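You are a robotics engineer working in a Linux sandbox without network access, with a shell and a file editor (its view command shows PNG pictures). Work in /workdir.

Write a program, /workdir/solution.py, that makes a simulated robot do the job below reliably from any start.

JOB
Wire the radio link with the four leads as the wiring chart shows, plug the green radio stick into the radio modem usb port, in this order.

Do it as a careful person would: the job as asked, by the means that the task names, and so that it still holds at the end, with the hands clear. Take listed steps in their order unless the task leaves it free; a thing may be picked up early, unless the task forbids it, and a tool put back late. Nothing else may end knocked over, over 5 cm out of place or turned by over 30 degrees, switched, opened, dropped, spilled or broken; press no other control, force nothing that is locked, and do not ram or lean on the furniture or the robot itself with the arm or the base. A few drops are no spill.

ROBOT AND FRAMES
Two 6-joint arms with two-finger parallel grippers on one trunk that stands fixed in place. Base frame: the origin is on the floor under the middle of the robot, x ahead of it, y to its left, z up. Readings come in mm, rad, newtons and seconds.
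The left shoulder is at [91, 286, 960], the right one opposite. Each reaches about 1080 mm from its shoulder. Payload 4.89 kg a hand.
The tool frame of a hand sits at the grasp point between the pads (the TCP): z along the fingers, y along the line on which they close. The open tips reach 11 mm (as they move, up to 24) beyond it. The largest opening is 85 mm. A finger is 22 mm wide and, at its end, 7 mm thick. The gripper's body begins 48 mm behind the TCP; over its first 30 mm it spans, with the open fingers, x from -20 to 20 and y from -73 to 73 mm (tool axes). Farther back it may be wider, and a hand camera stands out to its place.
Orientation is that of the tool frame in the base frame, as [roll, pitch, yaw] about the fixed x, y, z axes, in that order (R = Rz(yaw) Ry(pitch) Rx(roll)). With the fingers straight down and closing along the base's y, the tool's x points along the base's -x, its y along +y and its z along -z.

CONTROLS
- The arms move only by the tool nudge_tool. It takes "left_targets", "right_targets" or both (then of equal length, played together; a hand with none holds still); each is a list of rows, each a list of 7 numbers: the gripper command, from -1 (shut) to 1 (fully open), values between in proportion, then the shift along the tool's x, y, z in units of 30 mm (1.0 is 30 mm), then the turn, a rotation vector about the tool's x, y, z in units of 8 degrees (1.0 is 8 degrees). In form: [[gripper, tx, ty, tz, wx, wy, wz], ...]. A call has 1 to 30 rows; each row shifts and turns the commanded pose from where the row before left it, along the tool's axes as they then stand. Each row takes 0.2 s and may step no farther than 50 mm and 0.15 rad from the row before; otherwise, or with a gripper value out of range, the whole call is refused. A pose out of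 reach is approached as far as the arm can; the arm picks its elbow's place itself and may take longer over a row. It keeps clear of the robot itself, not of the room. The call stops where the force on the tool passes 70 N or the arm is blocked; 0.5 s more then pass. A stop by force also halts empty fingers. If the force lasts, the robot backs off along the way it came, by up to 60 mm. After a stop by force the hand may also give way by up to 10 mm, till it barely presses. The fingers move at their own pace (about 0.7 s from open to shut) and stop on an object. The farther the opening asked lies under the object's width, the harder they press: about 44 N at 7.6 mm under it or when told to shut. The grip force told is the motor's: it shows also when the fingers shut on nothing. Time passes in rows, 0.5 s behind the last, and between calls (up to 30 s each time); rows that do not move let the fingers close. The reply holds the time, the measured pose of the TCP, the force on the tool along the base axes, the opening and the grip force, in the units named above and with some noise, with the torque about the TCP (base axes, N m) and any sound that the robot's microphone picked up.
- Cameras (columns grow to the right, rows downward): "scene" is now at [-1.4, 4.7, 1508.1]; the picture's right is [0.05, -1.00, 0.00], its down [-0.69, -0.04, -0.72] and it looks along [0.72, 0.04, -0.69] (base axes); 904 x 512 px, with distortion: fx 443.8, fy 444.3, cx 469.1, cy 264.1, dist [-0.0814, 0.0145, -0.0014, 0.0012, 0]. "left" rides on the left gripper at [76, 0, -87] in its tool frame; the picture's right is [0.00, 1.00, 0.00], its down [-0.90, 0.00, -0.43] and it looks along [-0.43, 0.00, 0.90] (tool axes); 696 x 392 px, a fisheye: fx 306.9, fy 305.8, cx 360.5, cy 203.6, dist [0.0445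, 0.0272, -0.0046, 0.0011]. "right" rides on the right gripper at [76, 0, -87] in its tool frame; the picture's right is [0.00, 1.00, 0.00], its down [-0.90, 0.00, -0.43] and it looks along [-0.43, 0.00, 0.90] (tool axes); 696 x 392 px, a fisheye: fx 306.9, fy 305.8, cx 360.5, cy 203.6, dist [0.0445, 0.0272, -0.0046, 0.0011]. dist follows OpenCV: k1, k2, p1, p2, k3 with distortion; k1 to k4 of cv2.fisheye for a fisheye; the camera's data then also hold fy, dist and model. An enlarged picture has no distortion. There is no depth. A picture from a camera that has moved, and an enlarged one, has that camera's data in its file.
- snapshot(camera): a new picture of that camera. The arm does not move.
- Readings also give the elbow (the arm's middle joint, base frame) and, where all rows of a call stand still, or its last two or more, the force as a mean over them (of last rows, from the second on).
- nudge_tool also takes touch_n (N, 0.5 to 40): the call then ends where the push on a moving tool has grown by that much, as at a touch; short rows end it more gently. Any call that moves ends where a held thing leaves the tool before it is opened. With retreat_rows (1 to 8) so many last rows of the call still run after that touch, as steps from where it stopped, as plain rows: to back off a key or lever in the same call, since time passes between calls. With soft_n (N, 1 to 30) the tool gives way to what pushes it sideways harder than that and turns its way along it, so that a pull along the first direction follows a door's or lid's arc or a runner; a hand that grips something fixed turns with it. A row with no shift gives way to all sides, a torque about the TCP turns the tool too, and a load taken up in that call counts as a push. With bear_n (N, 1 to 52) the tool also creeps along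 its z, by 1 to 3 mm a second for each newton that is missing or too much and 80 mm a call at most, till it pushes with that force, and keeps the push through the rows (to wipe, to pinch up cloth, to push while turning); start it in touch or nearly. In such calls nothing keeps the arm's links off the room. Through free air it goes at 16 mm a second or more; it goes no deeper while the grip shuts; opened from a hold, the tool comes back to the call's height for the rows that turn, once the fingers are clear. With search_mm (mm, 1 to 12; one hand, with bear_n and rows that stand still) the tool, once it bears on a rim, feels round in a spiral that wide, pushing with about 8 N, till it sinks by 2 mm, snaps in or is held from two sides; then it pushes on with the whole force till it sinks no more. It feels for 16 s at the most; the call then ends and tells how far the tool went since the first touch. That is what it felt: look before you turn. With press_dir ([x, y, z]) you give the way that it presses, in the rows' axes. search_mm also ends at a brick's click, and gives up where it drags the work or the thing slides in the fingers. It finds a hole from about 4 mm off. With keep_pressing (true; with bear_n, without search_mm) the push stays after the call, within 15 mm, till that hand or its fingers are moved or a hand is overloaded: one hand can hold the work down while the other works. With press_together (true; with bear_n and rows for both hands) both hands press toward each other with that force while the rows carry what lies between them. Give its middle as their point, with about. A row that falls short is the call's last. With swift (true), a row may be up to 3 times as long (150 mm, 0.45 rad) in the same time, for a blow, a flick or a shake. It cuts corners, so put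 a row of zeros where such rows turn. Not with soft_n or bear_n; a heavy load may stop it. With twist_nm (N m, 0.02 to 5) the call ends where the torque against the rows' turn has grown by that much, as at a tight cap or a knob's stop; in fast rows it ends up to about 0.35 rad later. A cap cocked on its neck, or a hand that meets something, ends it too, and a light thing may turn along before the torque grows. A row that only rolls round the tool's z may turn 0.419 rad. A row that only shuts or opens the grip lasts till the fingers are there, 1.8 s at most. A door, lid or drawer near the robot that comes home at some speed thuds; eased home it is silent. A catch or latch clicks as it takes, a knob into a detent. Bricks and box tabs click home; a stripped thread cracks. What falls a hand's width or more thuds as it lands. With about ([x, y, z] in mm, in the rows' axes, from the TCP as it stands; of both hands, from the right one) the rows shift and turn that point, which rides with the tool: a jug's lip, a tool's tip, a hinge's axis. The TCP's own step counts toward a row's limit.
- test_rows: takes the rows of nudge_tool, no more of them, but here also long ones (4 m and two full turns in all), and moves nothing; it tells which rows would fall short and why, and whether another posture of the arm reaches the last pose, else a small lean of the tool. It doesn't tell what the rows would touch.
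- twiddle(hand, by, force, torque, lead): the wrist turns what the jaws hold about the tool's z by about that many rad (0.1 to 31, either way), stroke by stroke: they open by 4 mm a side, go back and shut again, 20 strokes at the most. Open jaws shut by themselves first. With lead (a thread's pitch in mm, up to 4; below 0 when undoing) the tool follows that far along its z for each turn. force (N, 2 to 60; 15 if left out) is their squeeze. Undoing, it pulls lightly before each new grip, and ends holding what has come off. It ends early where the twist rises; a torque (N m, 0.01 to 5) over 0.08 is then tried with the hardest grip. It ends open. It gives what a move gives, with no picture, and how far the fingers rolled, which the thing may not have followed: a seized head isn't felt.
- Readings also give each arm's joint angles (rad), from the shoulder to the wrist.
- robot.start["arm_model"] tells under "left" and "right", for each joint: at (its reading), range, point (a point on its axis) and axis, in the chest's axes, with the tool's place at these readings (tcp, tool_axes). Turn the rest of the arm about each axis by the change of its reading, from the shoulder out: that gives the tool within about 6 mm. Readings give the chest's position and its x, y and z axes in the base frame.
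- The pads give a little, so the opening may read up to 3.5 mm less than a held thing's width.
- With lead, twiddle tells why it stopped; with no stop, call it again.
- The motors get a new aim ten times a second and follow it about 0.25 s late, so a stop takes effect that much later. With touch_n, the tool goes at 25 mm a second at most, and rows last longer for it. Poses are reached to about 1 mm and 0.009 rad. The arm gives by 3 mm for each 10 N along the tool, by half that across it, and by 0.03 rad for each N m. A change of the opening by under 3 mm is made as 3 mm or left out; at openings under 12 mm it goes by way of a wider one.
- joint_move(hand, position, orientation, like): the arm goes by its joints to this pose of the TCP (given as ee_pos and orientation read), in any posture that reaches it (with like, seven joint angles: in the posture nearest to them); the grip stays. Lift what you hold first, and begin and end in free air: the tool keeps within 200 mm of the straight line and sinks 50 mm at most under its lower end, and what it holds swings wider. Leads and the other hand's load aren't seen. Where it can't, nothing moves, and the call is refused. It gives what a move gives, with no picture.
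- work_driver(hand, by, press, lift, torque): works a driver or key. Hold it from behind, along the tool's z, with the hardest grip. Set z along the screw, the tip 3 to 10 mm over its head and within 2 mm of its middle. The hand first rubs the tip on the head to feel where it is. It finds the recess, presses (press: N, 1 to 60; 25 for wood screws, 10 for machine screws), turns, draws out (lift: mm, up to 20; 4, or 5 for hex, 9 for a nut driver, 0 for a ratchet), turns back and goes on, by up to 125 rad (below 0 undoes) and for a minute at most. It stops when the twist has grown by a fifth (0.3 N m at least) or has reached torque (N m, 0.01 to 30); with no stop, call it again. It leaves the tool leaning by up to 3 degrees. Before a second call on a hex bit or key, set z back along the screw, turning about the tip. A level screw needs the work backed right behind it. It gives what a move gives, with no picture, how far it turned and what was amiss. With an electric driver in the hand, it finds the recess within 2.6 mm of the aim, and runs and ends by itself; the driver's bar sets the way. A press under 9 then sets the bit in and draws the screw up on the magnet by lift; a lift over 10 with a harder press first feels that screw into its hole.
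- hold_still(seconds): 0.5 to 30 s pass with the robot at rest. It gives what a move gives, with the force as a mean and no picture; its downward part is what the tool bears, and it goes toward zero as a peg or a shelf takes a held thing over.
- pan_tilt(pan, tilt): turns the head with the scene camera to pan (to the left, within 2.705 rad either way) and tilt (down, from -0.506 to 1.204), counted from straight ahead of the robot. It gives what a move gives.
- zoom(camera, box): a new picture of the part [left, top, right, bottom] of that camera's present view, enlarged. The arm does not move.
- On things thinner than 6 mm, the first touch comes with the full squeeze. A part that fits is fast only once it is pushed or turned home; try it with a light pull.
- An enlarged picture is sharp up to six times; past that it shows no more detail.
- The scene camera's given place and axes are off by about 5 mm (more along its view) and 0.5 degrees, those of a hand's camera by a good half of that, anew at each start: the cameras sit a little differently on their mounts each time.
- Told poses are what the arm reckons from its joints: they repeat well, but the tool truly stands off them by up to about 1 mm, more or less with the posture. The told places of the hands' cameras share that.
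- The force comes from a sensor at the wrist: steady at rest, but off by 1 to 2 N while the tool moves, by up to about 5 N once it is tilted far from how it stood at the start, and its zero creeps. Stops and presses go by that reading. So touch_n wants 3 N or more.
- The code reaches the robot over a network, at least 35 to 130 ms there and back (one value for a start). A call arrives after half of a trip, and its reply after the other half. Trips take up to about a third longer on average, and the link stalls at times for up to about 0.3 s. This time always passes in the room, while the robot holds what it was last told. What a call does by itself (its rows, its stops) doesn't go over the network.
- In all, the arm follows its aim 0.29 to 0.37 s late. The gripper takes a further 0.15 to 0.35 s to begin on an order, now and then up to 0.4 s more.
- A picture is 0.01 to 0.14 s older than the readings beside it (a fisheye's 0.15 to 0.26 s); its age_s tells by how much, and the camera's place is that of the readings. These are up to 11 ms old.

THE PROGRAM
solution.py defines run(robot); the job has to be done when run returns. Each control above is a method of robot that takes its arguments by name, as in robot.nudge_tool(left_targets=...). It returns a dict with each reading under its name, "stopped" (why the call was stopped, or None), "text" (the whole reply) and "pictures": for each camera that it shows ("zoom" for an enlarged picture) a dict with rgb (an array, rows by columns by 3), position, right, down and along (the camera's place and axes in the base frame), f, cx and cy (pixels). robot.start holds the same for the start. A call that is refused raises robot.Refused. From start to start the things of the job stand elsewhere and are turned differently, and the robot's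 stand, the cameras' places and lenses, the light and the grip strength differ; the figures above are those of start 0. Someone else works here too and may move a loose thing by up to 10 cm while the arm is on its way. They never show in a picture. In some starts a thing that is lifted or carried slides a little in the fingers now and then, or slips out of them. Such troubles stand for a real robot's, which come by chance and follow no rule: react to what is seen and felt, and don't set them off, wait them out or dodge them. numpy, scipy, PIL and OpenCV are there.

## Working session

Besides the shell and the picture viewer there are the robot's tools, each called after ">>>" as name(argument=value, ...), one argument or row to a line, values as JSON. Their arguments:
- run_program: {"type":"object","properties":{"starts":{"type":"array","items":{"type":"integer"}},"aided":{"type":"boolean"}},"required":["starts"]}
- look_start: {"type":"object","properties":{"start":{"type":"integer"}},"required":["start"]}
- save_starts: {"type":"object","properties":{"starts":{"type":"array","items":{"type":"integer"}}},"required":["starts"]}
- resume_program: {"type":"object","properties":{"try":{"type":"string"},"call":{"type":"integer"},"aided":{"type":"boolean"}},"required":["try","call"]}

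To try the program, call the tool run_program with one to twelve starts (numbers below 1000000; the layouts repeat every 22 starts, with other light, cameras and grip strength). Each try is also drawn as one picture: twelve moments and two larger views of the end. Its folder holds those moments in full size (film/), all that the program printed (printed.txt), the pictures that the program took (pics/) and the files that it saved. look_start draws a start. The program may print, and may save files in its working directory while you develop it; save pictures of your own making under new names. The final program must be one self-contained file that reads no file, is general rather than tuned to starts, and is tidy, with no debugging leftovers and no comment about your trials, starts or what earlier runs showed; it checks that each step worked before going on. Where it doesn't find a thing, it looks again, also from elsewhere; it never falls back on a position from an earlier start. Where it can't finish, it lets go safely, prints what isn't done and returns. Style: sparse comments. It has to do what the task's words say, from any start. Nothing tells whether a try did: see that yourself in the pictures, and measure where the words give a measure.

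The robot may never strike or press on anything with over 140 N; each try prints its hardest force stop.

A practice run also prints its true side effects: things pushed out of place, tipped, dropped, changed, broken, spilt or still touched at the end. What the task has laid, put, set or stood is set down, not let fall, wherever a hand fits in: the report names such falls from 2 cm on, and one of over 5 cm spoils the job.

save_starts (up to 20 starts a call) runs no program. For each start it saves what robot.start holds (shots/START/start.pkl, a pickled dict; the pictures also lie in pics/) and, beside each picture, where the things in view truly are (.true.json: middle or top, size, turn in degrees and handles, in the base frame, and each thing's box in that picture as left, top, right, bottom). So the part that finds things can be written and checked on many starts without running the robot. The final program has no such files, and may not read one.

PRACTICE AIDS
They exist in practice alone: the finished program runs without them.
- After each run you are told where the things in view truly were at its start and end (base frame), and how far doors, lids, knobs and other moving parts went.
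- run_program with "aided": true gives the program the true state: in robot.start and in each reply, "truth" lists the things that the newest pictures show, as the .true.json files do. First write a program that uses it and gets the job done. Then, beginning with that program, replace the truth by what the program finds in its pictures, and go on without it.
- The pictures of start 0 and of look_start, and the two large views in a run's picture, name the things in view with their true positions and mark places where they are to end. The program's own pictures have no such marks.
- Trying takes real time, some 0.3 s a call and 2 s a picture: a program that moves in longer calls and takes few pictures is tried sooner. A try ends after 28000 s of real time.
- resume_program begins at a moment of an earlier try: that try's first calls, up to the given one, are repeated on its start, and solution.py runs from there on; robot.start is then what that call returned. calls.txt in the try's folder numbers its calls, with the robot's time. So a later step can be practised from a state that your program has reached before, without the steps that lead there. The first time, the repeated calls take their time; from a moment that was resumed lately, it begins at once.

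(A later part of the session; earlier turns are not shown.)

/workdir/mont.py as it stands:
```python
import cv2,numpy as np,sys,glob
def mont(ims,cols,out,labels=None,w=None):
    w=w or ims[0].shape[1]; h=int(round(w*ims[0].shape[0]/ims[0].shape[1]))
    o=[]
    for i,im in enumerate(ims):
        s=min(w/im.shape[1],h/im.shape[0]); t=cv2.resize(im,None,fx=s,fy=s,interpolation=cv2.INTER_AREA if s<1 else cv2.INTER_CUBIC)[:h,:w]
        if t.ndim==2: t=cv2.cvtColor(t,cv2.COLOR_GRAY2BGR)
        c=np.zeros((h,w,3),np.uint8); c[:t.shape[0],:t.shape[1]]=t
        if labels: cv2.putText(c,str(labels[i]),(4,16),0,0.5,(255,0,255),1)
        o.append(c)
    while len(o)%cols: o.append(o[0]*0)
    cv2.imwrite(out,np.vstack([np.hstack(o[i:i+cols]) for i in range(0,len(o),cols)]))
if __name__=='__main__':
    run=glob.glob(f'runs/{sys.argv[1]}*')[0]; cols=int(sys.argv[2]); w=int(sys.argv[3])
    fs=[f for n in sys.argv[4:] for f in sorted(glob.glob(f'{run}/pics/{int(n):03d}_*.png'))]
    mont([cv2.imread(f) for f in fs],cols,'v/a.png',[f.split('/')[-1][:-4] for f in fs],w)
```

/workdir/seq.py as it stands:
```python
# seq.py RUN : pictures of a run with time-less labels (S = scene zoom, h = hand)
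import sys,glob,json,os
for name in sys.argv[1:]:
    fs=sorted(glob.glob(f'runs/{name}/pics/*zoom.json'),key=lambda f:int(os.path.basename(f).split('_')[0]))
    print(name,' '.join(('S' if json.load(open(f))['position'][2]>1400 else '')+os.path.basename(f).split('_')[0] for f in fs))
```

>>> run_program(
  starts=[177,181,185,186,189,190,193,194,195,196,500003,900038],
)

```text
start 177: the program ran to its end; ended at 952 s after 450 calls; force stops 0; side effects: none; picture: runs/054_start177/film.png
truly, at the start (base frame, mm): blue network lead middle [815.0, 469.0, 743.0]; blue network plug middle [922.0, 419.0, 747.0], turned -141.0 degrees; blue network plug middle [842.0, 354.0, 747.0], turned -141.0 degrees; red trigger lead middle [579.0, 304.0, 745.0]; red trigger plug middle [694.0, 276.0, 747.0], turned -130.0 degrees; red trigger plug middle [628.0, 196.0, 748.0], turned -130.0 degrees; black power lead middle [611.0, 262.0, 743.0]; black power plug middle [702.0, 187.0, 747.0], turned -156.0 degrees; black power plug middle [606.0, 146.0, 747.0], turned -154.0 degrees; yellow network lead middle [362.0, 102.0, 743.0]; yellow network plug middle [477.0, 73.0, 747.0], turned -130.0 degrees; yellow network plug middle [410.0, -6.0, 747.0], turned -130.0 degrees; green radio stick middle [1040.0, 305.0, 748.0], turned -133.0 degrees
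truly, at the end (base frame, mm): blue network lead middle [540.0, 148.0, 761.0]; blue network plug middle [652.0, 114.0, 780.0], turned -135.0 degrees; blue network plug middle [574.0, 36.0, 780.0], turned -135.0 degrees; red trigger lead middle [443.0, 53.0, 761.0]; red trigger plug middle [544.0, 5.0, 780.0], turned -135.0 degrees; red trigger plug middle [491.0, -47.0, 780.0], turned -135.0 degrees; black power lead middle [764.0, 373.0, 761.0]; black power plug middle [860.0, 325.0, 780.0], turned -135.0 degrees; black power plug middle [811.0, 275.0, 780.0], turned -135.0 degrees; yellow network lead middle [644.0, 253.0, 763.0]; yellow network plug middle [754.0, 216.0, 780.0], turned -135.0 degrees; yellow network plug middle [681.0, 142.0, 780.0], turned -135.0 degrees; green radio stick middle [772.0, 257.0, 781.0], turned -135.0 degrees; radio modem usb port middle [798.0, 231.0, 780.0], turned -135.0 degrees
truly, parts that move: top tool drawer unit drawer slides from 0 (shut) to 405 (open) mm: 0 at the start, 0 to 0 on the way, 0 at the end
Setback: something is in the fingers' way at the yellow plug

start 181: the program ran to its end; ended at 926 s after 433 calls; force stops 0; side effects: none; picture: runs/054_start181/film.png
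truly, at the start (base frame, mm): blue network lead middle [698.0, 372.0, 745.0]; blue network plug middle [794.0, 447.0, 747.0], turned -77.0 degrees; blue network plug middle [810.0, 347.0, 748.0], turned -76.0 degrees; red trigger lead middle [663.0, 266.0, 745.0]; red trigger plug middle [773.0, 275.0, 747.0], turned -115.0 degrees; red trigger plug middle [750.0, 179.0, 747.0], turned -111.0 degrees; black power lead middle [748.0, 66.0, 743.0]; black power plug middle [864.0, 80.0, 747.0], turned -109.0 degrees; black power plug middle [830.0, -18.0, 747.0], turned -109.0 degrees; yellow network lead middle [699.0, -199.0, 743.0]; yellow network plug middle [779.0, -112.0, 747.0], turned -69.0 degrees; yellow network plug middle [817.0, -208.0, 747.0], turned -68.0 degrees; green radio stick middle [1000.0, 526.0, 748.0], turned -73.0 degrees; yellow cleaning cloth middle [819.0, 758.0, 851.0], its own corners [[948.0, 899.0, 851.0], [688.0, 889.0, 851.0], [695.0, 626.0, 851.0], [954.0, 636.0, 852.0]], 100% lying open
truly, at the end (base frame, mm): blue network lead middle [777.0, 37.0, 761.0]; blue network plug middle [880.0, 92.0, 780.0], turned -90.0 degrees; blue network plug middle [880.0, -18.0, 780.0], turned -90.0 degrees; red trigger lead middle [775.0, -99.0, 768.0]; red trigger plug middle [881.0, -136.0, 780.0], turned 90.0 degrees; red trigger plug middle [881.0, -62.0, 780.0], turned 90.0 degrees; black power lead middle [777.0, 353.0, 761.0]; black power plug middle [879.0, 388.0, 780.0], turned -90.0 degrees; black power plug middle [879.0, 318.0, 780.0], turned -90.0 degrees; yellow network lead middle [777.0, 184.0, 761.0]; yellow network plug middle [881.0, 235.0, 780.0], turned -90.0 degrees; yellow network plug middle [881.0, 131.0, 780.0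], turned -90.0 degrees; green radio stick middle [865.0, 277.0, 780.0], turned -90.0 degrees; radio modem usb port middle [901.0, 277.0, 780.0], turned -90.0 degrees
truly, parts that move: top tool drawer unit drawer slides from 0 (shut) to 405 (open) mm: 0 at the start, 0 to 0 on the way, 0 at the end

start 185: the program ran to its end; ended at 1018 s after 489 calls; force stops 0; side effects: none; picture: runs/054_start185/film.png
truly, at the start (base frame, mm): blue network lead middle [720.0, 434.0, 743.0]; blue network plug middle [838.0, 446.0, 747.0], turned -110.0 degrees; blue network plug middle [802.0, 348.0, 747.0], turned -110.0 degrees; red trigger lead middle [637.0, 309.0, 743.0]; red trigger plug middle [754.0, 291.0, 747.0], turned -125.0 degrees; red trigger plug middle [695.0, 205.0, 747.0], turned -124.0 degrees; black power lead middle [531.0, 316.0, 745.0]; black power plug middle [640.0, 266.0, 748.0], turned -139.0 degrees; black power plug middle [552.0, 201.0, 747.0], turned -143.0 degrees; yellow network lead middle [384.0, 86.0, 743.0]; yellow network plug middle [489.0, 32.0, 747.0], turned -143.0 degrees; yellow network plug middle [406.0, -30.0, 747.0], turned -143.0 degrees
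truly, at the end (base frame, mm): blue network lead middle [541.0, 149.0, 761.0]; blue network plug middle [652.0, 114.0, 780.0], turned -135.0 degrees; blue network plug middle [575.0, 36.0, 780.0], turned -135.0 degrees; red trigger lead middle [444.0, 53.0, 761.0]; red trigger plug middle [544.0, 5.0, 780.0], turned -135.0 degrees; red trigger plug middle [491.0, -47.0, 780.0], turned -135.0 degrees; black power lead middle [756.0, 365.0, 772.0]; black power plug middle [860.0, 325.0, 780.0], turned -135.0 degrees; black power plug middle [811.0, 275.0, 780.0], turned -135.0 degrees; yellow network lead middle [644.0, 253.0, 761.0]; yellow network plug middle [754.0, 216.0, 780.0], turned -135.0 degrees; yellow network plug middle [681.0, 143.0, 780.0], turned -135.0 degrees; green radio stick middle [772.0, 257.0, 781.0], turned -135.0 degrees; radio modem usb port middle [798.0, 231.0, 780.0], turned -135.0 degrees
truly, parts that move: top tool drawer unit drawer slides from 0 (shut) to 405 (open) mm: 0 at the start, 0 to 0 on the way, 0 at the end; second tool drawer unit drawer slides from 0 (shut) to 405 (open) mm: 0 at the start, 0 to 0 on the way, 0 at the end

start 186: the program ran to its end; ended at 859 s after 412 calls; force stops 0; side effects: none; picture: runs/054_start186/film.png
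truly, at the start (base frame, mm): blue network lead middle [611.0, 254.0, 743.0]; blue network plug middle [729.0, 266.0, 747.0], turned -111.0 degrees; blue network plug middle [692.0, 168.0, 747.0], turned -111.0 degrees; red trigger lead middle [706.0, 140.0, 743.0]; red trigger plug middle [815.0, 187.0, 747.0], turned -93.0 degrees; red trigger plug middle [810.0, 83.0, 747.0], turned -93.0 degrees; black power lead middle [679.0, 12.0, 743.0]; black power plug middle [795.0, 28.0, 747.0], turned -108.0 degrees; black power plug middle [762.0, -70.0, 747.0], turned -108.0 degrees; yellow network lead middle [737.0, -252.0, 743.0]; yellow network plug middle [817.0, -165.0, 747.0], turned -69.0 degrees; yellow network plug middle [855.0, -262.0, 747.0], turned -69.0 degrees
truly, at the end (base frame, mm): blue network lead middle [776.0, -14.0, 763.0]; blue network plug middle [880.0, 41.0, 780.0], turned -90.0 degrees; blue network plug middle [880.0, -68.0, 780.0], turned -90.0 degrees; red trigger lead middle [777.0, -149.0, 761.0]; red trigger plug middle [881.0, -112.0, 780.0], turned -90.0 degrees; red trigger plug middle [881.0, -186.0, 780.0], turned -90.0 degrees; black power lead middle [777.0, 303.0, 761.0]; black power plug middle [879.0, 338.0, 780.0], turned -90.0 degrees; black power plug middle [879.0, 268.0, 780.0], turned -90.0 degrees; yellow network lead middle [776.0, 134.0, 763.0]; yellow network plug middle [880.0, 186.0, 780.0], turned -90.0 degrees; yellow network plug middle [880.0, 81.0, 780.0], turned -90.0 degrees; green radio stick middle [864.0, 227.0, 781.0], turned -90.0 degrees; radio modem usb port middle [901.0, 227.0, 780.0], turned -90.0 degrees
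truly, parts that move: top tool drawer unit drawer slides from 0 (shut) to 405 (open) mm: 0 at the start, 0 to 0 on the way, 0 at the end; second tool drawer unit drawer slides from 0 (shut) to 405 (open) mm: 0 at the start, 0 to 0 on the way, 0 at the end

start 189: the program ran to its end; ended at 949 s after 442 calls; force stops 0; side effects: none; picture: runs/054_start189/film.png
truly, at the start (base frame, mm): blue network lead middle [611.0, 277.0, 743.0]; blue network plug middle [711.0, 340.0, 747.0], turned -84.0 degrees; blue network plug middle [722.0, 236.0, 747.0], turned -84.0 degrees; red trigger lead middle [709.0, 293.0, 752.0]; red trigger plug middle [806.0, 359.0, 747.0], turned -83.0 degrees; red trigger plug middle [819.0, 256.0, 747.0], turned -83.0 degrees; black power lead middle [641.0, 61.0, 743.0]; black power plug middle [744.0, 117.0, 747.0], turned -88.0 degrees; black power plug middle [748.0, 13.0, 747.0], turned -88.0 degrees; yellow network lead middle [720.0, -119.0, 743.0]; yellow network plug middle [815.0, -47.0, 747.0], turned -79.0 degrees; yellow network plug middle [835.0, -149.0, 747.0], turned -79.0 degrees; green radio stick middle [1027.0, 497.0, 748.0], turned -102.0 degrees
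truly, at the end (base frame, mm): blue network lead middle [776.0, 36.0, 765.0]; blue network plug middle [880.0, 91.0, 780.0], turned -90.0 degrees; blue network plug middle [880.0, -18.0, 780.0], turned -90.0 degrees; red trigger lead middle [776.0, -103.0, 773.0]; red trigger plug middle [881.0, -62.0, 780.0], turned -90.0 degrees; red trigger plug middle [881.0, -136.0, 780.0], turned -90.0 degrees; black power lead middle [777.0, 361.0, 761.0]; black power plug middle [879.0, 388.0, 780.0], turned -90.0 degrees; black power plug middle [879.0, 318.0, 781.0], turned -90.0 degrees; yellow network lead middle [776.0, 184.0, 763.0]; yellow network plug middle [881.0, 235.0, 780.0], turned -90.0 degrees; yellow network plug middle [880.0, 131.0, 780.0], turned -90.0 degrees; green radio stick middle [864.0, 276.0, 781.0], turned -90.0 degrees
truly, parts that move: top tool drawer unit drawer slides from 0 (shut) to 405 (open) mm: 0 at the start, 0 to 0 on the way, 0 at the end; second tool drawer unit drawer slides from 0 (shut) to 405 (open) mm: 0 at the start, 0 to 0 on the way, 0 at the end

start 190: the program ran to its end; ended at 877 s after 421 calls; force stops 0; side effects: none; picture: runs/054_start190/film.png
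truly, at the start (base frame, mm): blue network lead middle [599.0, 315.0, 742.0]; blue network plug middle [713.0, 348.0, 747.0], turned -100.0 degrees; blue network plug middle [695.0, 246.0, 747.0], turned -100.0 degrees; red trigger lead middle [727.0, 128.0, 743.0]; red trigger plug middle [821.0, 200.0, 747.0], turned -78.0 degrees; red trigger plug middle [843.0, 99.0, 747.0], turned -78.0 degrees; black power lead middle [685.0, -63.0, 744.0]; black power plug middle [744.0, 45.0, 747.0], turned -52.0 degrees; black power plug middle [794.0, -45.0, 748.0], turned -49.0 degrees; yellow network lead middle [728.0, -145.0, 745.0]; yellow network plug middle [836.0, -94.0, 747.0], turned -88.0 degrees; yellow network plug middle [834.0, -197.0, 747.0], turned -92.0 degrees; green radio stick middle [868.0, 427.0, 748.0], turned -105.0 degrees; yellow cleaning cloth middle [819.0, 708.0, 851.0], its own corners [[948.0, 849.0, 851.0], [688.0, 839.0, 851.0], [695.0, 576.0, 851.0], [954.0, 586.0, 852.0]], 100% lying open
truly, at the end (base frame, mm): blue network lead middle [776.0, -13.0, 763.0]; blue network plug middle [881.0, 41.0, 780.0], turned -90.0 degrees; blue network plug middle [880.0, -68.0, 780.0], turned -90.0 degrees; red trigger lead middle [776.0, -149.0, 761.0]; red trigger plug middle [881.0, -112.0, 780.0], turned -90.0 degrees; red trigger plug middle [881.0, -186.0, 780.0], turned -90.0 degrees; black power lead middle [776.0, 303.0, 761.0]; black power plug middle [879.0, 338.0, 780.0], turned -90.0 degrees; black power plug middle [879.0, 268.0, 780.0], turned -90.0 degrees; yellow network lead middle [777.0, 133.0, 761.0]; yellow network plug middle [881.0, 185.0, 780.0], turned -90.0 degrees; yellow network plug middle [881.0, 81.0, 780.0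], turned -90.0 degrees; green radio stick middle [865.0, 227.0, 780.0], turned -90.0 degrees; radio modem usb port middle [901.0, 227.0, 780.0], turned -90.0 degrees
truly, parts that move: top tool drawer unit drawer slides from 0 (shut) to 405 (open) mm: 0 at the start, 0 to 0 on the way, 0 at the end

start 193: the program ran to its end; ended at 856 s after 416 calls; force stops 0; side effects: none; picture: runs/054_start193/film.png
truly, at the start (base frame, mm): blue network lead middle [656.0, 412.0, 743.0]; blue network plug middle [766.0, 456.0, 747.0], turned -94.0 degrees; blue network plug middle [758.0, 353.0, 747.0], turned -94.0 degrees; red trigger lead middle [698.0, 283.0, 743.0]; red trigger plug middle [815.0, 299.0, 747.0], turned -108.0 degrees; red trigger plug middle [783.0, 200.0, 747.0], turned -108.0 degrees; black power lead middle [656.0, 30.0, 744.0]; black power plug middle [755.0, 93.0, 747.0], turned -84.0 degrees; black power plug middle [765.0, -11.0, 748.0], turned -83.0 degrees; yellow network lead middle [752.0, 24.0, 743.0]; yellow network plug middle [865.0, 60.0, 747.0], turned -99.0 degrees; yellow network plug middle [849.0, -43.0, 747.0], turned -99.0 degrees; green radio stick middle [889.0, 508.0, 748.0], turned -78.0 degrees
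truly, at the end (base frame, mm): blue network lead middle [777.0, 37.0, 763.0]; blue network plug middle [881.0, 91.0, 780.0], turned -90.0 degrees; blue network plug middle [880.0, -18.0, 780.0], turned -90.0 degrees; red trigger lead middle [776.0, -99.0, 760.0]; red trigger plug middle [881.0, -62.0, 780.0], turned -90.0 degrees; red trigger plug middle [881.0, -136.0, 780.0], turned -90.0 degrees; black power lead middle [776.0, 354.0, 761.0]; black power plug middle [879.0, 388.0, 780.0], turned -90.0 degrees; black power plug middle [879.0, 318.0, 780.0], turned -90.0 degrees; yellow network lead middle [777.0, 184.0, 760.0]; yellow network plug middle [881.0, 235.0, 780.0], turned -90.0 degrees; yellow network plug middle [881.0, 131.0, 780.0], turned -90.0 degrees; green radio stick middle [865.0, 277.0, 780.0], turned -90.0 degrees; radio modem usb port middle [901.0, 277.0, 780.0], turned -90.0 degrees
truly, parts that move: top tool drawer unit drawer slides from 0 (shut) to 405 (open) mm: 0 at the start, 0 to 0 on the way, 0 at the end
Setback: something is in the fingers' way at the yellow plug

start 194: the program ran to its end; ended at 916 s after 438 calls; force stops 0; side effects: none; picture: runs/054_start194/film.png
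truly, at the start (base frame, mm): blue network lead middle [797.0, 491.0, 743.0]; blue network plug middle [860.0, 391.0, 747.0], turned -174.0 degrees; blue network plug middle [757.0, 379.0, 747.0], turned -174.0 degrees; red trigger lead middle [595.0, 317.0, 745.0]; red trigger plug middle [706.0, 270.0, 747.0], turned -140.0 degrees; red trigger plug middle [625.0, 204.0, 747.0], turned -135.0 degrees; black power lead middle [526.0, 254.0, 743.0]; black power plug middle [644.0, 256.0, 747.0], turned -117.0 degrees; black power plug middle [597.0, 161.0, 747.0], turned -116.0 degrees; yellow network lead middle [394.0, 120.0, 743.0]; yellow network plug middle [461.0, 22.0, 747.0], turned -172.0 degrees; yellow network plug middle [358.0, 7.0, 747.0], turned -172.0 degrees; green radio stick middle [1036.0, 343.0, 748.0], turned -152.0 degrees
truly, at the end (base frame, mm): blue network lead middle [540.0, 149.0, 763.0]; blue network plug middle [652.0, 114.0, 780.0], turned -135.0 degrees; blue network plug middle [574.0, 36.0, 780.0], turned -135.0 degrees; red trigger lead middle [444.0, 53.0, 761.0]; red trigger plug middle [544.0, 5.0, 780.0], turned -135.0 degrees; red trigger plug middle [491.0, -47.0, 780.0], turned -135.0 degrees; black power lead middle [764.0, 373.0, 761.0]; black power plug middle [860.0, 325.0, 780.0], turned -135.0 degrees; black power plug middle [811.0, 275.0, 780.0], turned -135.0 degrees; yellow network lead middle [644.0, 253.0, 761.0]; yellow network plug middle [754.0, 216.0, 780.0], turned -135.0 degrees; yellow network plug middle [681.0, 142.0, 780.0], turned -135.0 degrees; green radio stick middle [772.0, 257.0, 780.0], turned -135.0 degrees; radio modem usb port middle [798.0, 231.0, 780.0], turned -135.0 degrees
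truly, parts that move: top tool drawer unit drawer slides from 0 (shut) to 405 (open) mm: 0 at the start, 0 to 0 on the way, 0 at the end

start 195: the program ran to its end; ended at 841 s after 407 calls; force stops 0; side effects: none; picture: runs/054_start195/film.png
truly, at the start (base frame, mm): blue network lead middle [664.0, 333.0, 743.0]; blue network plug middle [775.0, 374.0, 747.0], turned -96.0 degrees; blue network plug middle [764.0, 270.0, 747.0], turned -96.0 degrees; red trigger lead middle [747.0, 142.0, 743.0]; red trigger plug middle [848.0, 204.0, 747.0], turned -84.0 degrees; red trigger plug middle [858.0, 101.0, 747.0], turned -84.0 degrees; black power lead middle [661.0, -35.0, 743.0]; black power plug middle [722.0, 65.0, 747.0], turned -58.0 degrees; black power plug middle [778.0, -23.0, 747.0], turned -58.0 degrees; yellow network lead middle [706.0, -161.0, 743.0]; yellow network plug middle [825.0, -162.0, 747.0], turned -117.0 degrees; yellow network plug middle [778.0, -255.0, 747.0], turned -116.0 degrees; green radio stick middle [905.0, 478.0, 748.0], turned -77.0 degrees
truly, at the end (base frame, mm): blue network lead middle [777.0, -13.0, 760.0]; blue network plug middle [881.0, 41.0, 780.0], turned -90.0 degrees; blue network plug middle [881.0, -68.0, 780.0], turned -90.0 degrees; red trigger lead middle [776.0, -149.0, 760.0]; red trigger plug middle [881.0, -112.0, 780.0], turned -90.0 degrees; red trigger plug middle [881.0, -186.0, 780.0], turned -90.0 degrees; black power lead middle [776.0, 304.0, 761.0]; black power plug middle [879.0, 338.0, 780.0], turned -90.0 degrees; black power plug middle [879.0, 268.0, 780.0], turned -90.0 degrees; yellow network lead middle [776.0, 134.0, 762.0]; yellow network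 plug middle [881.0, 186.0, 780.0], turned -90.0 degrees; yellow network plug middle [881.0, 81.0, 780.0], turned -90.0 degrees; green radio stick middle [864.0, 227.0, 781.0], turned -90.0 degrees; radio modem usb port middle [901.0, 227.0, 780.0], turned -90.0 degrees
truly, parts that move: top tool drawer unit drawer slides from 0 (shut) to 405 (open) mm: 0 at the start, 0 to 0 on the way, 0 at the end

start 196: the program ran to its end; ended at 920 s after 438 calls; force stops 0; side effects: none; picture: runs/054_start196/film.png
truly, at the start (base frame, mm): blue network lead middle [630.0, 480.0, 743.0]; blue network plug middle [748.0, 463.0, 747.0], turned -124.0 degrees; blue network plug middle [688.0, 377.0, 748.0], turned -124.0 degrees; red trigger lead middle [686.0, 393.0, 743.0]; red trigger plug middle [779.0, 320.0, 747.0], turned -154.0 degrees; red trigger plug middle [686.0, 274.0, 747.0], turned -154.0 degrees; black power lead middle [547.0, 236.0, 743.0]; black power plug middle [621.0, 146.0, 747.0], turned -167.0 degrees; black power plug middle [520.0, 122.0, 747.0], turned -167.0 degrees; yellow network lead middle [346.0, 92.0, 743.0]; yellow network plug middle [454.0, 45.0, 747.0], turned -139.0 degrees; yellow network plug middle [375.0, -23.0, 747.0], turned -139.0 degrees
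truly, at the end (base frame, mm): blue network lead middle [540.0, 149.0, 761.0]; blue network plug middle [652.0, 114.0, 780.0], turned -135.0 degrees; blue network plug middle [575.0, 37.0, 780.0], turned -135.0 degrees; red trigger lead middle [444.0, 53.0, 762.0]; red trigger plug middle [544.0, 5.0, 780.0], turned -135.0 degrees; red trigger plug middle [491.0, -47.0, 780.0], turned -135.0 degrees; black power lead middle [764.0, 373.0, 761.0]; black power plug middle [860.0, 325.0, 780.0], turned -135.0 degrees; black power plug middle [811.0, 275.0, 780.0], turned -135.0 degrees; yellow network lead middle [644.0, 253.0, 761.0]; yellow network plug middle [754.0, 216.0, 780.0], turned -136.0 degrees; yellow network plug middle [681.0, 143.0, 780.0], turned -135.0 degrees; green radio stick middle [772.0, 257.0, 780.0], turned -135.0 degrees; radio modem usb port middle [798.0, 231.0, 780.0], turned -135.0 degrees
truly, parts that move: top tool drawer unit drawer slides from 0 (shut) to 405 (open) mm: 0 at the start, 0 to 0 on the way, 0 at the end; second tool drawer unit drawer slides from 0 (shut) to 405 (open) mm: 0 at the start, 0 to 0 on the way, 0 at the end

start 500003: the program ran to its end; ended at 975 s after 494 calls; force stops 0; side effects: none; picture: runs/054_start500003/film.png
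truly, at the start (base frame, mm): blue network lead middle [720.0, 434.0, 743.0]; blue network plug middle [838.0, 446.0, 747.0], turned -110.0 degrees; blue network plug middle [802.0, 348.0, 747.0], turned -110.0 degrees; red trigger lead middle [637.0, 309.0, 743.0]; red trigger plug middle [754.0, 291.0, 747.0], turned -125.0 degrees; red trigger plug middle [695.0, 205.0, 747.0], turned -124.0 degrees; black power lead middle [531.0, 316.0, 745.0]; black power plug middle [640.0, 266.0, 748.0], turned -139.0 degrees; black power plug middle [552.0, 201.0, 747.0], turned -143.0 degrees; yellow network lead middle [384.0, 86.0, 743.0]; yellow network plug middle [489.0, 32.0, 747.0], turned -143.0 degrees; yellow network plug middle [406.0, -30.0, 747.0], turned -143.0 degrees
truly, at the end (base frame, mm): blue network lead middle [539.0, 148.0, 764.0]; blue network plug middle [652.0, 114.0, 780.0], turned -135.0 degrees; blue network plug middle [574.0, 36.0, 780.0], turned -135.0 degrees; red trigger lead middle [444.0, 53.0, 761.0]; red trigger plug middle [544.0, 5.0, 780.0], turned -135.0 degrees; red trigger plug middle [491.0, -47.0, 780.0], turned -135.0 degrees; black power lead middle [760.0, 370.0, 761.0]; black power plug middle [860.0, 325.0, 780.0], turned -135.0 degrees; black power plug middle [811.0, 275.0, 780.0], turned -135.0 degrees; yellow network lead middle [644.0, 253.0, 764.0]; yellow network plug middle [754.0, 216.0, 780.0], turned -135.0 degrees; yellow network plug middle [680.0, 142.0, 780.0], turned -135.0 degrees; green radio stick middle [772.0, 257.0, 780.0], turned -135.0 degrees; radio modem usb port middle [798.0, 231.0, 780.0], turned -135.0 degrees
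truly, parts that move: top tool drawer unit drawer slides from 0 (shut) to 405 (open) mm: 0 at the start, 0 to 0 on the way, 0 at the end; second tool drawer unit drawer slides from 0 (shut) to 405 (open) mm: 0 at the start, 0 to 0 on the way, 0 at the end

start 900038: the program ran to its end; ended at 908 s after 422 calls; force stops 0; side effects: none; picture: runs/054_start900038/film.png
truly, at the start (base frame, mm): blue network lead middle [797.0, 491.0, 743.0]; blue network plug middle [860.0, 391.0, 747.0], turned -174.0 degrees; blue network plug middle [757.0, 379.0, 747.0], turned -174.0 degrees; red trigger lead middle [595.0, 317.0, 745.0]; red trigger plug middle [706.0, 270.0, 747.0], turned -140.0 degrees; red trigger plug middle [625.0, 204.0, 747.0], turned -135.0 degrees; black power lead middle [526.0, 254.0, 743.0]; black power plug middle [644.0, 256.0, 747.0], turned -117.0 degrees; black power plug middle [597.0, 161.0, 747.0], turned -116.0 degrees; yellow network lead middle [394.0, 120.0, 743.0]; yellow network plug middle [461.0, 22.0, 747.0], turned -172.0 degrees; yellow network plug middle [358.0, 7.0, 747.0], turned -172.0 degrees; green radio stick middle [1036.0, 343.0, 748.0], turned -152.0 degrees
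truly, at the end (base frame, mm): blue network lead middle [539.0, 148.0, 764.0]; blue network plug middle [652.0, 114.0, 780.0], turned -135.0 degrees; blue network plug middle [574.0, 36.0, 780.0], turned -135.0 degrees; red trigger lead middle [444.0, 53.0, 761.0]; red trigger plug middle [544.0, 5.0, 780.0], turned -135.0 degrees; red trigger plug middle [491.0, -47.0, 780.0], turned -135.0 degrees; black power lead middle [764.0, 373.0, 760.0]; black power plug middle [860.0, 325.0, 780.0], turned -135.0 degrees; black power plug middle [811.0, 275.0, 780.0], turned -135.0 degrees; yellow network lead middle [644.0, 253.0, 761.0]; yellow network plug middle [754.0, 216.0, 780.0], turned -135.0 degrees; yellow network plug middle [680.0, 142.0, 780.0], turned -135.0 degrees; green radio stick middle [772.0, 257.0, 780.0], turned -135.0 degrees; radio modem usb port middle [798.0, 231.0, 780.0], turned -135.0 degrees
truly, parts that move: top tool drawer unit drawer slides from 0 (shut) to 405 (open) mm: 0 at the start, 0 to 0 on the way, 0 at the end
```

```bash
cd /workdir
cmp solution.py old/final_050.py && echo "solution.py is the tested build"; grep -nE "^(import|from) " solution.py; grep -nEi "open\(|pickle|imread|imwrite|truth|trace|stash|debug|start [0-9]|trial|earlier run|TODO" solution.py; grep -n "print(" solution.py; grep -n "#" solution.py | cut -c1-170; cat runs/050_*/printed.txt runs/054_*/printed.txt | sort | uniq -c; python3 seq.py 054_start177 054_start193 | cut -c1-620
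python3 - <<'E'
import glob,cv2
from mont import mont
rs=sorted(glob.glob('runs/054_*')); ims=[]
for r in rs:
    f=sorted(glob.glob(r+'/film/*'))
    f=[x for x in f if 'png' in x or 'jpg' in x]
    ims.append(cv2.imread(r+'/film.png')[620:980,:640])
mont(ims,3,'v/a.png',[r[9:] for r in rs],500)
E
```

```text
solution.py is the tested build
2:import functools
3:import heapq
4:import itertools
6:import cv2
7:import numpy as np
8:from scipy import ndimage, optimize, sparse
9:from scipy.sparse.csgraph import dijkstra
10:from scipy.spatial.transform import Rotation
744:        trials = grid(*[np.linspace(-span, span, 19 if span == 1 else 11)] * 3).reshape(-1, 3)
745:        index = np.clip(np.round((trials @ slopes - steps[0]) * 10).astype(int), 0, len(steps) - 1)
746:        score = sharp[np.arange(len(points)), index].mean(1) - 0.02 * ((trials + x[loosest]) ** 2).sum(1)
747:        x[loosest] += trials[score.argmax()]
1675:                print("Setback:", trouble)
1696:            print("Stopped:", trouble)
1698:        print(f"Not done: {colour} plug into {port}")
150:# The bench frame: x into the devices (their faces at 0), y to the left, z up from the bench top.
152:DEVICES = (  # middle, width, colour, ports from left to right
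163:WIRING = {"black": ("24V", "DC"), "yellow": ("LAN", "2"), "blue": ("3", "NET"), "red": ("TRIG", "IN")}  # as on the chart
286:GIVE = 0.27  # mm for each newton on a leaning hand
415:FURNITURE = [((172, -160, 94), (260, 411, 420)), ((172, -120, 0), (260, 368, 420)),  # the chart and its posts
416:             ((-330, 563, -800), (260, 1100, 112)), ((40, 600, 0), (260, 1100, 270)),  # the drawer unit and its bins
417:             ((210, -2000, -800), (400, 2000, 2000))]  # the wall
667:        if colour == "black":  # beside the other cords lie their shadows, and over the floor it doesn't show
770:SURVEY = {  # the port row's y, the hand's heading and its lean in degrees
864:        # Only all the ports of a device together rule out a slip by one port.
1107:ON_BENCH = (9, 9, 1.5, 0.15, 0.2, 0.35)  # how far a fit may go from its start: mm along x, y, z and rad about them
1215:        if colour in LEADS and tipped > 0.055:  # a rolled plug may tip as the pads set it upright
1397:MAYBE_OUT, PLAINLY_OUT = 1.3, 2.2  # mm by which a plug seems to stand out of its port
      1 Setback: a blue plug is nowhere to be seen
      2 Setback: something is in the fingers' way at the yellow plug
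      4 Setback: the blue cord is not where it was seen
      1 Setback: the blue plug is not properly in the hand
      1 Setback: the green plug was caught or lost on its way
054_start177 S005 S006 S007 S036 S037 S038 043 S056 S057 S058 062 S075 S076 S077 081 S094 S095 S096 100 S113 S114 S115 119 S131 S132 S133 136 S148 S149 S150 154 S165 S166 S167 171 S182 S183 S184 188 S199 S200 S201 204 206 213 215 217 S227 S228 S229 231 233 240 242 244 S254 S255 S256 258 265 268 270 S279 S280 S281 283 285 S293 S294 S295 297 299 306 308 310 S320 S321 S322 325 S336 S337 S338 340 346 349 351 S359 S360 S361 363 365 372 374 377 S386 S387 S388 390 397 399 401 S411 S412 S413 415 422 424 426 436 438 440 442 444 446 448 450 S452 S453 S454 458 465 469 471 479 481 483 485 487 489 491 493 495
054_start193 S005 S006 S007 S036 S037 S039 044 S057 S058 S059 063 S076 S077 S078 082 S095 S096 S097 101 S113 S114 S115 118 S131 S132 S133 136 S148 S149 S150 152 160 162 164 S174 S175 S176 178 181 188 190 192 S202 S203 S204 206 208 216 218 220 S230 S231 S232 234 S241 S242 S243 246 253 255 257 S266 S267 S268 271 S283 S284 S285 288 S301 S302 S303 305 312 314 316 S326 S327 S328 330 337 339 341 S351 S352 S353 355 362 364 366 S376 S377 S378 380 386 388 390 401 403 405 407 409 412 414 416 S418 S419 S420 422 430 432 434 441 443 445 447 449 454 456 458 461
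```

View /workdir/v/a.png

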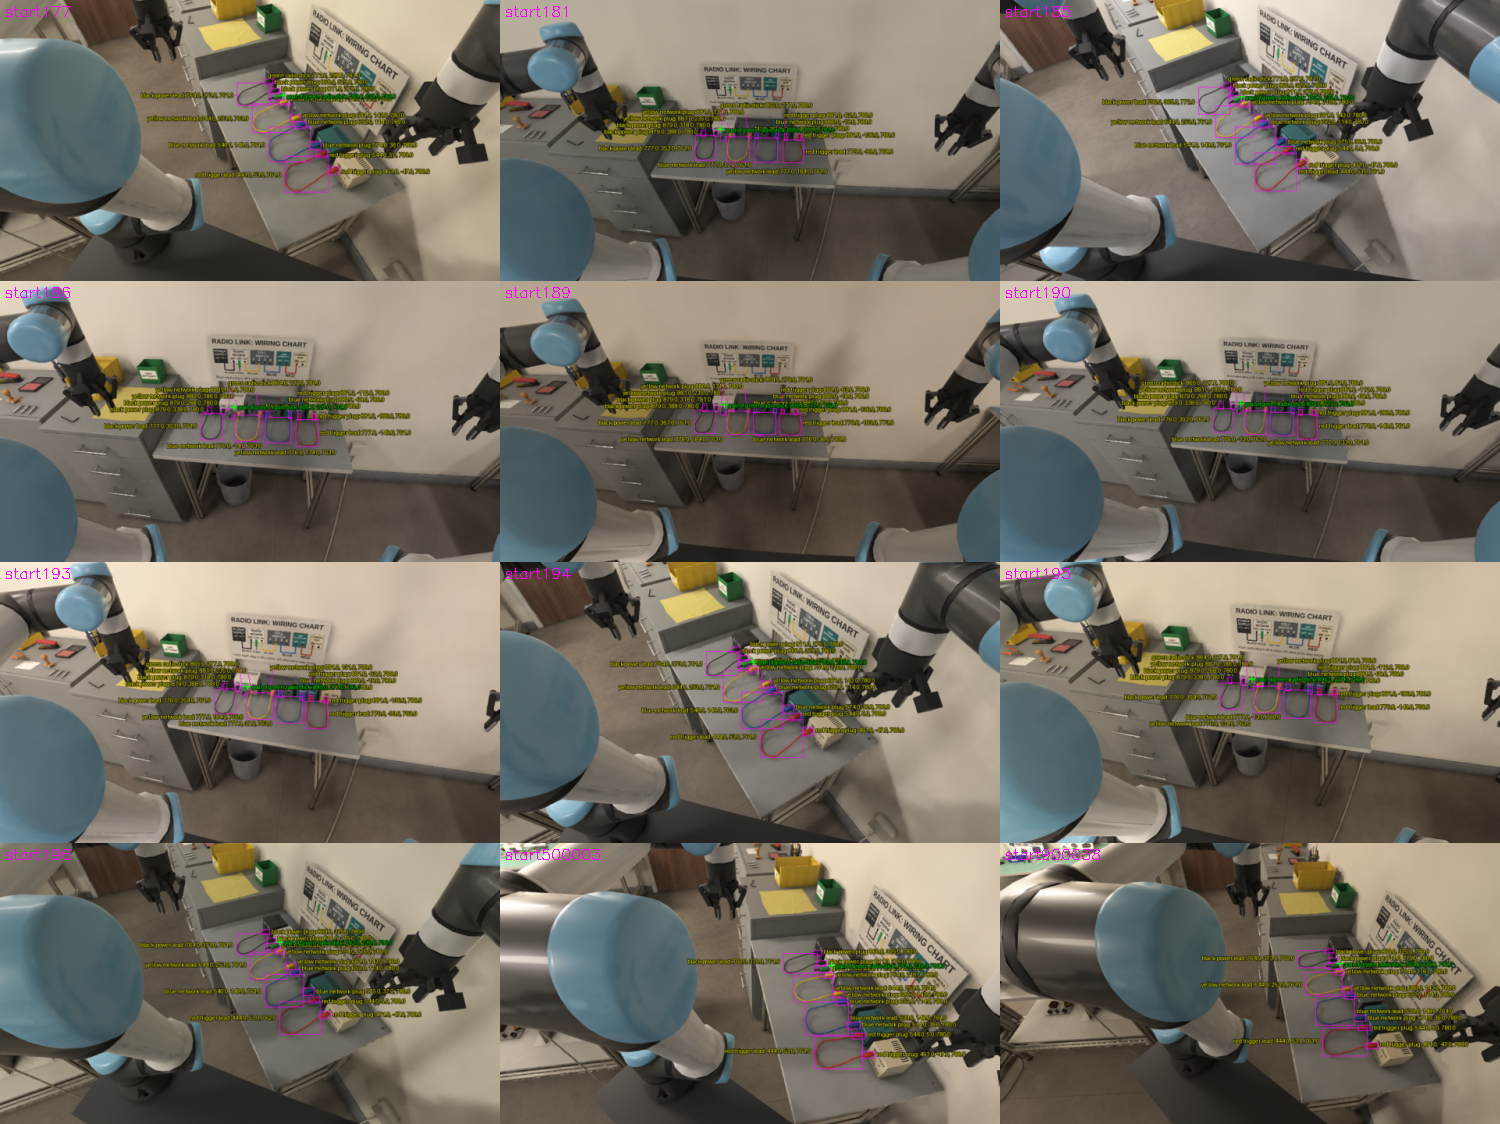

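```bash
cd /workdir && python3 - <<'E'
import cv2
from mont import mont
fs=[f'runs/054_start177/pics/{n}_zoom.png' for n in (280,285,294,297)]+[f'runs/054_start193/pics/{n}_zoom.png' for n in (231,234,242,246)]
mont([cv2.imread(f) for f in fs],4,'v/a.png',[f[14:17]+' '+f[-12:-9] for f in fs],340)
E
cmp solution.py old/final_050.py && python3 -m py_compile solution.py && echo ok
```

```text
ok
```

View /workdir/v/a.png

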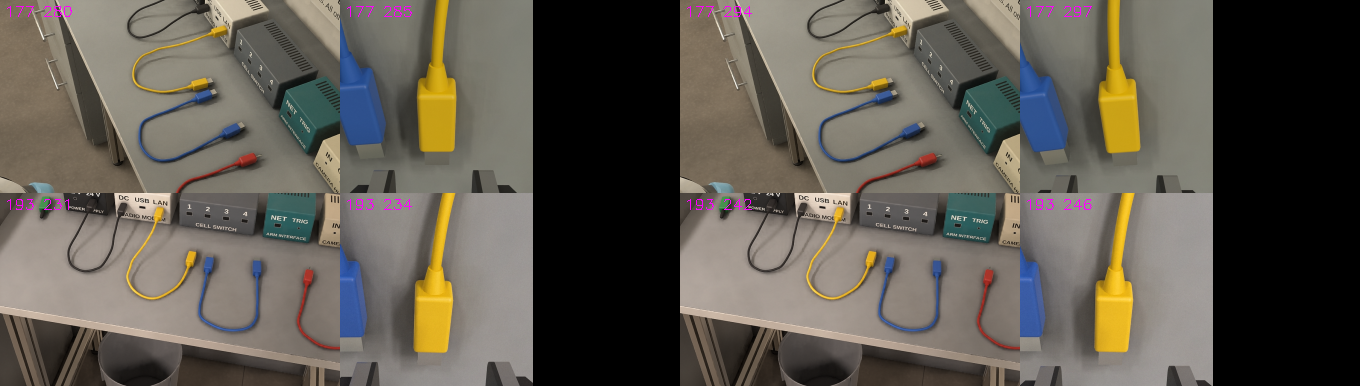

